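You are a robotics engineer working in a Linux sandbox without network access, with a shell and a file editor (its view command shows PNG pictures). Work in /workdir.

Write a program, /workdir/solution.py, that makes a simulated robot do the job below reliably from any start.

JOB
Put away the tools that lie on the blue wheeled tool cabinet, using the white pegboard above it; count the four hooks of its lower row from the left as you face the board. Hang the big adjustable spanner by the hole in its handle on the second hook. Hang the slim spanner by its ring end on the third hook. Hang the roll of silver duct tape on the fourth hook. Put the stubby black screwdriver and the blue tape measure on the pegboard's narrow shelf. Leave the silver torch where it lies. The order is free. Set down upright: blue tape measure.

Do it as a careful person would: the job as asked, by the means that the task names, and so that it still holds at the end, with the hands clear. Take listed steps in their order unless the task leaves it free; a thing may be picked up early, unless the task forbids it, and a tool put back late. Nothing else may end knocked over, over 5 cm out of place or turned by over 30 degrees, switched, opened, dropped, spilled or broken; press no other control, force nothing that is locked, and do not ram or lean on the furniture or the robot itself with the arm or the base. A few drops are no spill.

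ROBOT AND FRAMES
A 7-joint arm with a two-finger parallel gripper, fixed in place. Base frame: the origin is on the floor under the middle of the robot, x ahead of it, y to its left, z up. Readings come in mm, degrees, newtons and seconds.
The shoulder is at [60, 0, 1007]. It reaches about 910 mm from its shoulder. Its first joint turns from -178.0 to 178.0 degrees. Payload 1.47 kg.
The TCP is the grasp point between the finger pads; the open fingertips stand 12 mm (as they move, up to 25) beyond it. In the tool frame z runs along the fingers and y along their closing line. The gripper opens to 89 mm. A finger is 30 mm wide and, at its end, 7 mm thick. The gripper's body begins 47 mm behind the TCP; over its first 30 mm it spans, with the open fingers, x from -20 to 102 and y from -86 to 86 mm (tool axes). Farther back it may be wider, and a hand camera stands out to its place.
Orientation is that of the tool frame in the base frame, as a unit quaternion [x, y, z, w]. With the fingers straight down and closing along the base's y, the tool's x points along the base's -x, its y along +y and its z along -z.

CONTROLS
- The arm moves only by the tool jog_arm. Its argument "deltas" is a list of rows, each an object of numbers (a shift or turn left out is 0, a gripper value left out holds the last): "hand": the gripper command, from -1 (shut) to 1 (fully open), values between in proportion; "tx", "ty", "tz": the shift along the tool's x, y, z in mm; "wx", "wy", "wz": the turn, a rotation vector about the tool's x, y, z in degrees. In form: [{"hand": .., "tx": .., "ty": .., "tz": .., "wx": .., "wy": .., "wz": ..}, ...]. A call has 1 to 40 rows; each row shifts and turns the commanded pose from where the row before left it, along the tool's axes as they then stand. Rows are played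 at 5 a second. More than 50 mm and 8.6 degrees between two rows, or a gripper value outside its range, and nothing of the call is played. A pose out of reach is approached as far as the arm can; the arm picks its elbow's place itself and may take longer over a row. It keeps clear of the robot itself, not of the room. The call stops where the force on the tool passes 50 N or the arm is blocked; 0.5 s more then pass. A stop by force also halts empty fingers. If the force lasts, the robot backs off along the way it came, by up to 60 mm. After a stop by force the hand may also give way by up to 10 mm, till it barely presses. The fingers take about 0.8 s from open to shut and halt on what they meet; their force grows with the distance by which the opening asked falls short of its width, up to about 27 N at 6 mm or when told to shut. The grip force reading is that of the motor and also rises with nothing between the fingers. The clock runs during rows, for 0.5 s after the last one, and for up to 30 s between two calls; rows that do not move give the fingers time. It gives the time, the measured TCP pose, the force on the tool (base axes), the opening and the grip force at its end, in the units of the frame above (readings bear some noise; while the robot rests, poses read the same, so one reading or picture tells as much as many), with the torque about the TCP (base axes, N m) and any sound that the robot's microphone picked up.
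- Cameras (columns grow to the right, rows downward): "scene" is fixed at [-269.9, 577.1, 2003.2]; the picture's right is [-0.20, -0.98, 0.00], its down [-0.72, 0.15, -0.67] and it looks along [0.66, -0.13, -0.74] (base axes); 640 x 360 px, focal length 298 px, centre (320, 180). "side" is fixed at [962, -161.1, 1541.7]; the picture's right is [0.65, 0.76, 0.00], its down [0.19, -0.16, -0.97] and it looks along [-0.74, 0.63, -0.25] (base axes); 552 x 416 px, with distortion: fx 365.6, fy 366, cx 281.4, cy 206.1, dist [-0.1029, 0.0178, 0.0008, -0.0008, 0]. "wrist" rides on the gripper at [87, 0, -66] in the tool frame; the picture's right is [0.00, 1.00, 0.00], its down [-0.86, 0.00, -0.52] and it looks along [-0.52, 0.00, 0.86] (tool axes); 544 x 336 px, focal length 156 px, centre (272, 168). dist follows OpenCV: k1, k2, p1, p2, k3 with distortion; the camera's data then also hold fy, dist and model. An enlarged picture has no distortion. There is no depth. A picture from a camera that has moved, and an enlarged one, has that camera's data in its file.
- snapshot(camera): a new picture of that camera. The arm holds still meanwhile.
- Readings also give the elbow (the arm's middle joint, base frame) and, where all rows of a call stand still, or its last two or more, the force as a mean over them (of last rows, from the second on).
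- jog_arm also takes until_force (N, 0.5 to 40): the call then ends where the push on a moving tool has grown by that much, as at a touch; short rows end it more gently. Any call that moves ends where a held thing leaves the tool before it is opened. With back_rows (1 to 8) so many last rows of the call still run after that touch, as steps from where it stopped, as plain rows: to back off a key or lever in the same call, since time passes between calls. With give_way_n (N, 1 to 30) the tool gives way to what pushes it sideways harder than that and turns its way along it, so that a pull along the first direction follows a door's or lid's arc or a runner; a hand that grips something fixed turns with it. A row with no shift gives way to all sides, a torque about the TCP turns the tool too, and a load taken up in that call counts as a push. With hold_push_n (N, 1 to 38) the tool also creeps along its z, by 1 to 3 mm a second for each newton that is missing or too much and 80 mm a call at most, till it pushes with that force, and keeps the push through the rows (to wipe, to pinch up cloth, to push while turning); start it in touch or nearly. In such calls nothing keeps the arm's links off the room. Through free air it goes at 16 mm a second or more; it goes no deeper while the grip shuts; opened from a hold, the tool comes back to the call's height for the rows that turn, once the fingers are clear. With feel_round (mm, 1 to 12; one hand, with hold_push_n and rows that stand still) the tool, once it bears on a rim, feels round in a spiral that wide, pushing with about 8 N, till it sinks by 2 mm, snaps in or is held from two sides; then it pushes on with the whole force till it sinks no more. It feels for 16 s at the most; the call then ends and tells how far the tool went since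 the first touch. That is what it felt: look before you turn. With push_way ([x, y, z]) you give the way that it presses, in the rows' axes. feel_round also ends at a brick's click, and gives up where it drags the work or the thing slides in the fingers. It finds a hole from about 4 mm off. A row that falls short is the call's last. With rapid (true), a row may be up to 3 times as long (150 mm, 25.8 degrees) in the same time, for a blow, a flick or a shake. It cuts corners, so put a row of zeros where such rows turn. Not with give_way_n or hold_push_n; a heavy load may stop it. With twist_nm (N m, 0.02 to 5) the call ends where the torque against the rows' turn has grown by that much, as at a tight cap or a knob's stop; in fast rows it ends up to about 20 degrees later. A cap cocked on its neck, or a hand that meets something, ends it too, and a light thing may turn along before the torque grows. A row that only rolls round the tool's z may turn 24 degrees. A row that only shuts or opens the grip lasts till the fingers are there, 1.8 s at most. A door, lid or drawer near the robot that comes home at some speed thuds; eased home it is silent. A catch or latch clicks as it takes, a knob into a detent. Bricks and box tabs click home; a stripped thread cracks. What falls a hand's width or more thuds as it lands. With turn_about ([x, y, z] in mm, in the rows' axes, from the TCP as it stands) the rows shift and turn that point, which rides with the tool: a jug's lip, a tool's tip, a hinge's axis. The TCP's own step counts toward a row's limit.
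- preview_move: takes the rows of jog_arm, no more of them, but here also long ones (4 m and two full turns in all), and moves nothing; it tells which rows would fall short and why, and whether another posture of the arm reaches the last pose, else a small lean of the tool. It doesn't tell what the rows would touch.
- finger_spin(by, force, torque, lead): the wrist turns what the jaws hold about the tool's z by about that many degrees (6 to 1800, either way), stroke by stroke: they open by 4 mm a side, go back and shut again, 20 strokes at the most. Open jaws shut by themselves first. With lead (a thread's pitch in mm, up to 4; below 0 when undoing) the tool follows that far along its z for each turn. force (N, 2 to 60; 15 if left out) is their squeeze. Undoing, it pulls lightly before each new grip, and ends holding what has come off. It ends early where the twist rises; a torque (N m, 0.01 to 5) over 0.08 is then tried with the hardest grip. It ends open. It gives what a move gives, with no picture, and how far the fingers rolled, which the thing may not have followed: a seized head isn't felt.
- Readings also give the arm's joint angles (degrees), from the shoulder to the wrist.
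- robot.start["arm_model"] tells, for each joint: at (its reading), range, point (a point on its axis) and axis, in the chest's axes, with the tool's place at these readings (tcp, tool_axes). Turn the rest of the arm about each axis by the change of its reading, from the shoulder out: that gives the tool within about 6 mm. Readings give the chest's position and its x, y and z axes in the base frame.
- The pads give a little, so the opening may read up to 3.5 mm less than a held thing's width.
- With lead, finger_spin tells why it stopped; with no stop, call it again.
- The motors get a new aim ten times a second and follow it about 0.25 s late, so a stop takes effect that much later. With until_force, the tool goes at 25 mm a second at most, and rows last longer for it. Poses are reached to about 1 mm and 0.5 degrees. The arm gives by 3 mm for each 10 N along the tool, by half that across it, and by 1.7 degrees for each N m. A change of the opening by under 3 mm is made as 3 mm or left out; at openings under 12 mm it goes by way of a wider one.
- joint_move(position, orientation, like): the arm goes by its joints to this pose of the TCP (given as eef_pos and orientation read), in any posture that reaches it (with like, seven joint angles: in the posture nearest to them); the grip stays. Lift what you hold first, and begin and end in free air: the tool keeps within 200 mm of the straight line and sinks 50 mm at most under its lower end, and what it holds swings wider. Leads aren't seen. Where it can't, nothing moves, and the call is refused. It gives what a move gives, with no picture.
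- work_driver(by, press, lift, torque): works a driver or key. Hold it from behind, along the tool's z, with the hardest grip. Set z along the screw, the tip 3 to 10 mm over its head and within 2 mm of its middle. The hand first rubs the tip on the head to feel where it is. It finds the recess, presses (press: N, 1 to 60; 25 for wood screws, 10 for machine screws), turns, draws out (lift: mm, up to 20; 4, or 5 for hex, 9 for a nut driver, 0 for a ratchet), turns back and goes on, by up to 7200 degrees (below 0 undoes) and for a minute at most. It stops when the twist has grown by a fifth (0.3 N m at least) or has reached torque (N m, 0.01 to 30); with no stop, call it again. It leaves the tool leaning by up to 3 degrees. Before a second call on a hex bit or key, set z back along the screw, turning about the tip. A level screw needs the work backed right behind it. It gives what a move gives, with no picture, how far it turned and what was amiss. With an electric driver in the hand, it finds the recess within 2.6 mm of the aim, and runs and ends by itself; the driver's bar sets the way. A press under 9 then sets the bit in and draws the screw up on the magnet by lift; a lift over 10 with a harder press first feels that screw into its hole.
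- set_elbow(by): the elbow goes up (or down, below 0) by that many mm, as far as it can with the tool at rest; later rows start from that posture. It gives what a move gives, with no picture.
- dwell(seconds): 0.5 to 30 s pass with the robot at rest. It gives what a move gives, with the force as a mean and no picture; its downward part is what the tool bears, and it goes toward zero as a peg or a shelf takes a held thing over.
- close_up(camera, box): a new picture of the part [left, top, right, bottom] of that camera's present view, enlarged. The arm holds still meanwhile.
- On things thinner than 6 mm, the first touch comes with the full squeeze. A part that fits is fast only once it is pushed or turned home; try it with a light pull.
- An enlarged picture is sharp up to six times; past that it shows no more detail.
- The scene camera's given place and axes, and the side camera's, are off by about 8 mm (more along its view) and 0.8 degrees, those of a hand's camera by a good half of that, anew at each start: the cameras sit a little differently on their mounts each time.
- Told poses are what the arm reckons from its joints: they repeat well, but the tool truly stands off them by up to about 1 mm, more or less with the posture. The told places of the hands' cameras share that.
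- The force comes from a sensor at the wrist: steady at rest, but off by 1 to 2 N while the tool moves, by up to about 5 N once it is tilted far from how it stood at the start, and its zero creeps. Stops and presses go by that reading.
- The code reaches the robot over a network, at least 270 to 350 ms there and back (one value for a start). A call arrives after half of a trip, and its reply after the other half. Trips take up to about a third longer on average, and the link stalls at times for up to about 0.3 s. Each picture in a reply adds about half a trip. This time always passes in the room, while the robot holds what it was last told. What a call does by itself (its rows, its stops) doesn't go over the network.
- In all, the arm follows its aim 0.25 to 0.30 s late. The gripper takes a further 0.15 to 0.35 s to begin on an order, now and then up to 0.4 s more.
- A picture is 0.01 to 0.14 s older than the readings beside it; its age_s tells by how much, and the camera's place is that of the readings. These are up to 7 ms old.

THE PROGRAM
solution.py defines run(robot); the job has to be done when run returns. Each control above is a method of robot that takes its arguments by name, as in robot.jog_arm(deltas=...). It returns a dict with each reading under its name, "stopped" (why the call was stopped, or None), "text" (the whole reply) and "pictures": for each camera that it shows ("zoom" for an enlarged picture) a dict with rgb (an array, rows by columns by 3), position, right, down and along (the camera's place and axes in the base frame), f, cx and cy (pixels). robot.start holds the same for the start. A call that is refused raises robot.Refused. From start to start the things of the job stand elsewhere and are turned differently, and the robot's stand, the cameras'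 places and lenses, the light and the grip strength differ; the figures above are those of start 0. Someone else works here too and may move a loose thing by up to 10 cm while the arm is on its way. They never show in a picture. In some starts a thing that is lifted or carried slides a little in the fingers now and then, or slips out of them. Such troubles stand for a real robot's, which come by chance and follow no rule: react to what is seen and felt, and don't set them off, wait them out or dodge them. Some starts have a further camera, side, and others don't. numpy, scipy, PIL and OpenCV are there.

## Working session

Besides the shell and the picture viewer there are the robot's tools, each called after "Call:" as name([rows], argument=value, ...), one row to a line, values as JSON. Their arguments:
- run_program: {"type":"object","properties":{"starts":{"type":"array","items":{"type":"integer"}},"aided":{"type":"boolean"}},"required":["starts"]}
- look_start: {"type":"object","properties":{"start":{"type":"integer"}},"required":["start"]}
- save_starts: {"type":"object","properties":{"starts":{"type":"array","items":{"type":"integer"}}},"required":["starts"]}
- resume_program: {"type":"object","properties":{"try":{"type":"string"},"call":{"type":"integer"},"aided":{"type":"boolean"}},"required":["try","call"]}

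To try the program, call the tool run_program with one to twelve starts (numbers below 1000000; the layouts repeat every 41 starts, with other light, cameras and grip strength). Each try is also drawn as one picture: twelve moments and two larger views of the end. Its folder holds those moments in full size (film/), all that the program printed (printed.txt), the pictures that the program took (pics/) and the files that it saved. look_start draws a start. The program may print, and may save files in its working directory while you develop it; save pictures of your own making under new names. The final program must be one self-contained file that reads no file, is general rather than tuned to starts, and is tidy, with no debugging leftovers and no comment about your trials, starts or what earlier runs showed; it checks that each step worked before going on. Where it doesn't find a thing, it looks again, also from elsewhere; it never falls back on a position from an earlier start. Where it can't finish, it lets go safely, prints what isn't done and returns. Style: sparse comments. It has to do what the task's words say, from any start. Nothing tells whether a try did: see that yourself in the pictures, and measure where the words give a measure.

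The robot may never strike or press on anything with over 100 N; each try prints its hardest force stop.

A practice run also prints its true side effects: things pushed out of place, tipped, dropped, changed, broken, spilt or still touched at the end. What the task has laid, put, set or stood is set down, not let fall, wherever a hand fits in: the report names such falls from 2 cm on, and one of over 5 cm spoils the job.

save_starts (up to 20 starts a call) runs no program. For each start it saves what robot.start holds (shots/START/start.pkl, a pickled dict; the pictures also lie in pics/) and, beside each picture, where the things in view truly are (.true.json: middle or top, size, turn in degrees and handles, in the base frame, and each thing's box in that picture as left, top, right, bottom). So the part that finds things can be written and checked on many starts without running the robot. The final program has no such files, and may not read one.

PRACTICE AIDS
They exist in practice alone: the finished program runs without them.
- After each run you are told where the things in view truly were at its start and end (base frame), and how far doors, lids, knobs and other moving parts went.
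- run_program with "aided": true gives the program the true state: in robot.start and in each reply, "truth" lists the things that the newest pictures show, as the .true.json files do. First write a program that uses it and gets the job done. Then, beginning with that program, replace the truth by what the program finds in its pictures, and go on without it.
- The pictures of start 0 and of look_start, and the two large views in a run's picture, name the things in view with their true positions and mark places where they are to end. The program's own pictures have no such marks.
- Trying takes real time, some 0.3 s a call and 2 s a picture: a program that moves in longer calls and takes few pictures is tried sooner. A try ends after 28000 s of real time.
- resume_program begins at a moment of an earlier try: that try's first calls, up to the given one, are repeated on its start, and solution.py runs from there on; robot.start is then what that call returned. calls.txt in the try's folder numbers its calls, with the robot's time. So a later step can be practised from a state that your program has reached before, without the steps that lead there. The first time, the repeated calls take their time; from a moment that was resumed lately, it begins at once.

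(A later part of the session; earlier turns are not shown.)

```bash
cd /workdir; md5sum solution.py dev/final_039.py; wc -l solution.py; ls runs | grep 039; grep -n -i "truth\|debug\|open(\|pickle\|start [0-9]" solution.py | head -20
```

```text
c57b3db368a85ff60c9b0bd0a9c46710  solution.py
c57b3db368a85ff60c9b0bd0a9c46710  dev/final_039.py
1927 solution.py
039_start410
039_start412
039_start415
039_start417
039_start419
039_start422
039_start424
039_start429
039_start433
039_start437
039_start441
039_start448
```

View /workdir/runs/039_start448/film.png

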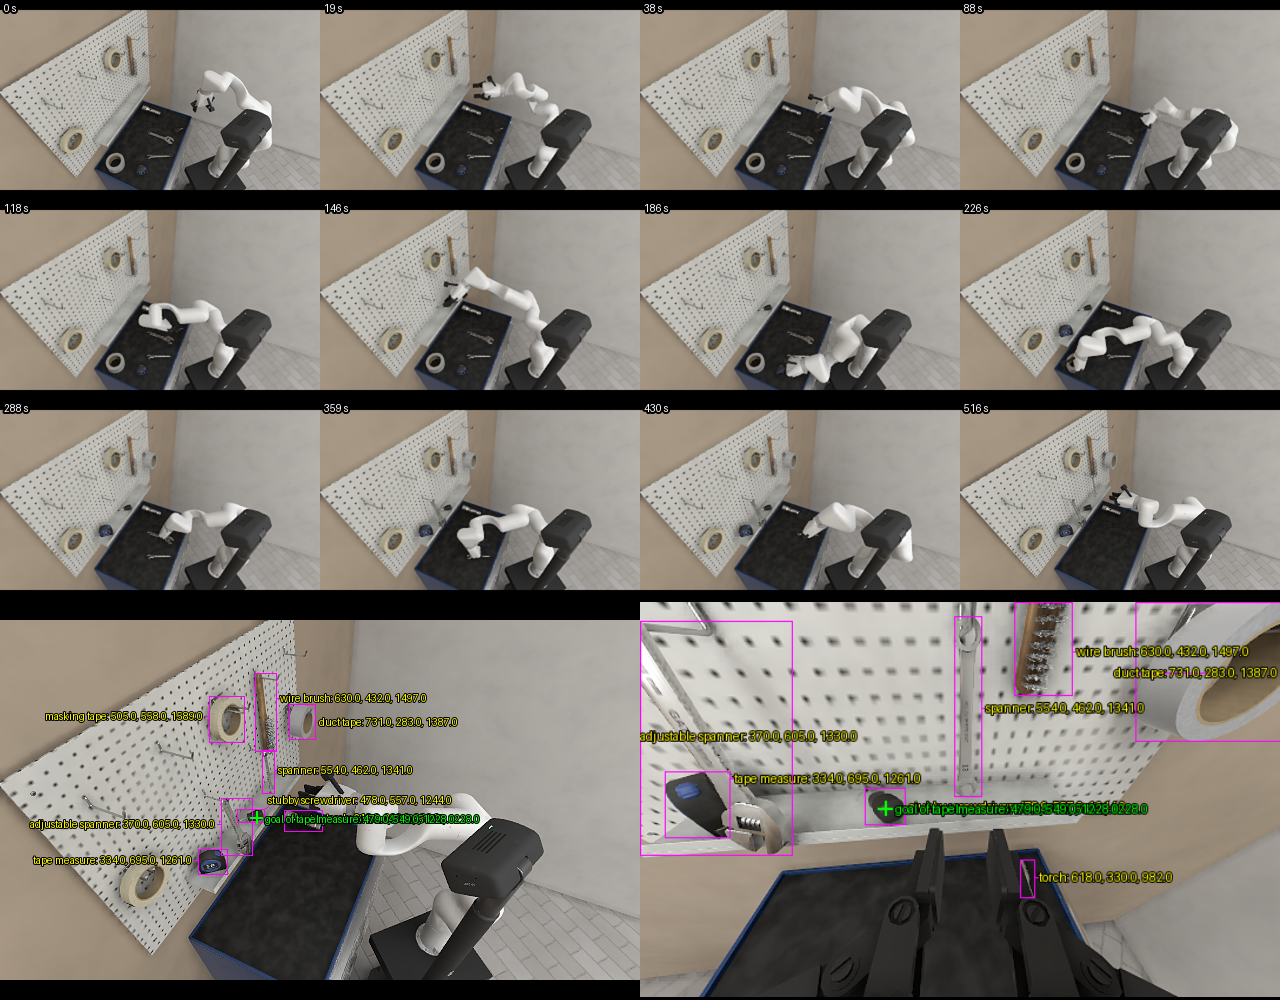

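```bash
cd /workdir; for d in runs/039_start*; do echo "== $d"; cat $d/printed.txt | head -30; done; ls runs/039_start448
```

```text
== runs/039_start410
slim spanner: it slipped out of the fingers
All five tools are put away.
== runs/039_start412
slim spanner: the hand met something on its way down
All five tools are put away.
== runs/039_start415
slim spanner: it is not between the fingers
All five tools are put away.
== runs/039_start417
tape measure: it cannot go there as it is held
adjustable spanner: it slipped out of the fingers
All five tools are put away.
== runs/039_start419
tape measure: it slipped out of the fingers
slim spanner: it slipped out of the fingers
All five tools are put away.
== runs/039_start422
All five tools are put away.
== runs/039_start424
All five tools are put away.
== runs/039_start429
duct tape: it is not between the fingers
All five tools are put away.
== runs/039_start433
adjustable spanner: it slipped out of the fingers
adjustable spanner: it slipped out of the fingers
All five tools are put away.
== runs/039_start437
adjustable spanner: the hand met something on its way down
adjustable spanner: it slipped out of the fingers
adjustable spanner: it slipped out of the fingers
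All five tools are put away.
== runs/039_start441
All five tools are put away.
== runs/039_start448
screwdriver: it slipped out of the fingers
slim spanner: it slipped out of the fingers
slim spanner: it slipped out of the fingers
All five tools are put away.
calls.txt
film
film.png
pics
printed.txt
solution.py
```

View /workdir/runs/039_start415/film.png

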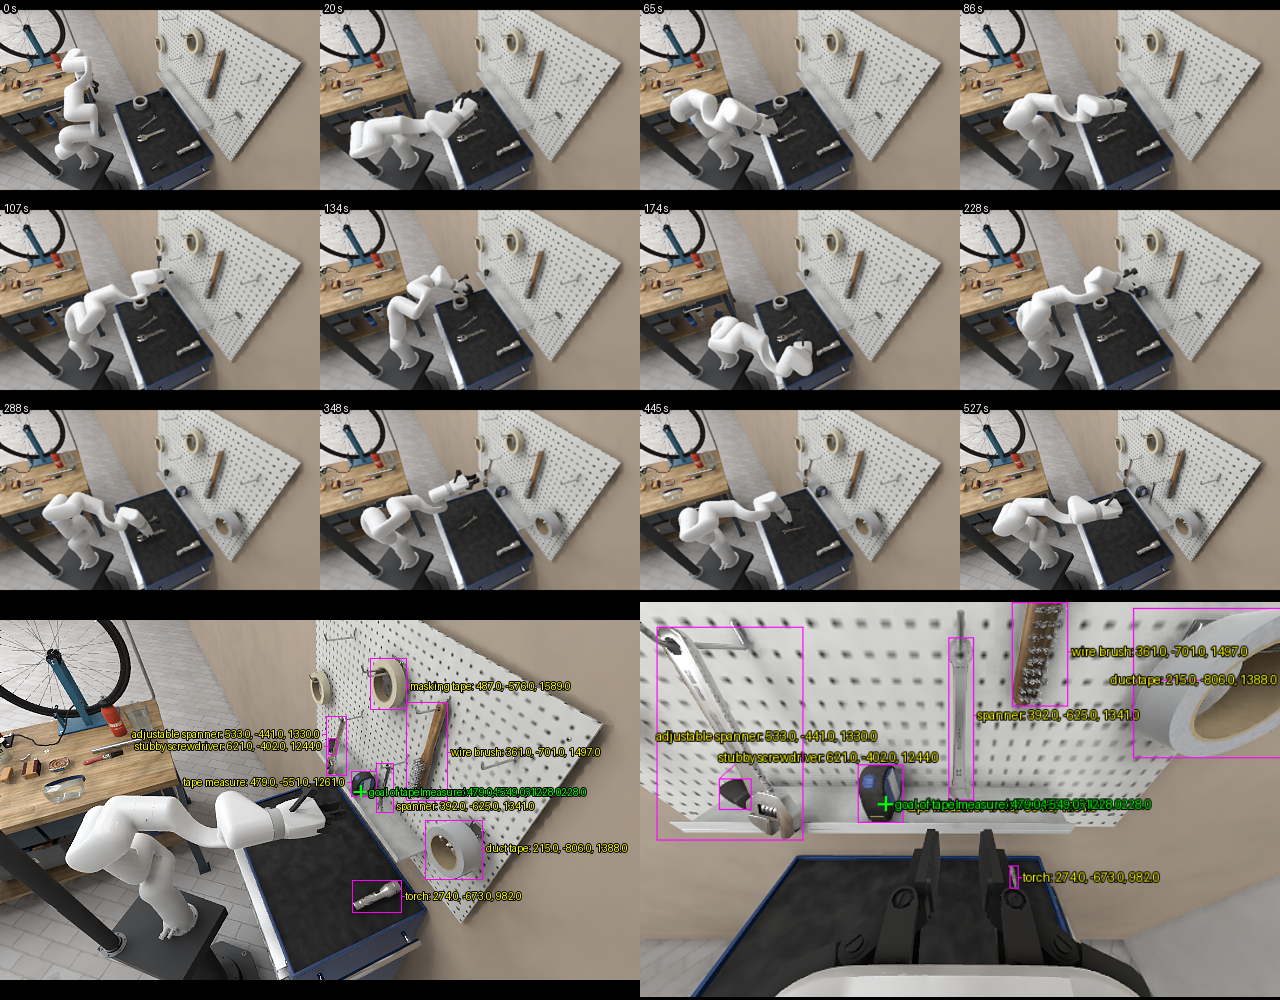

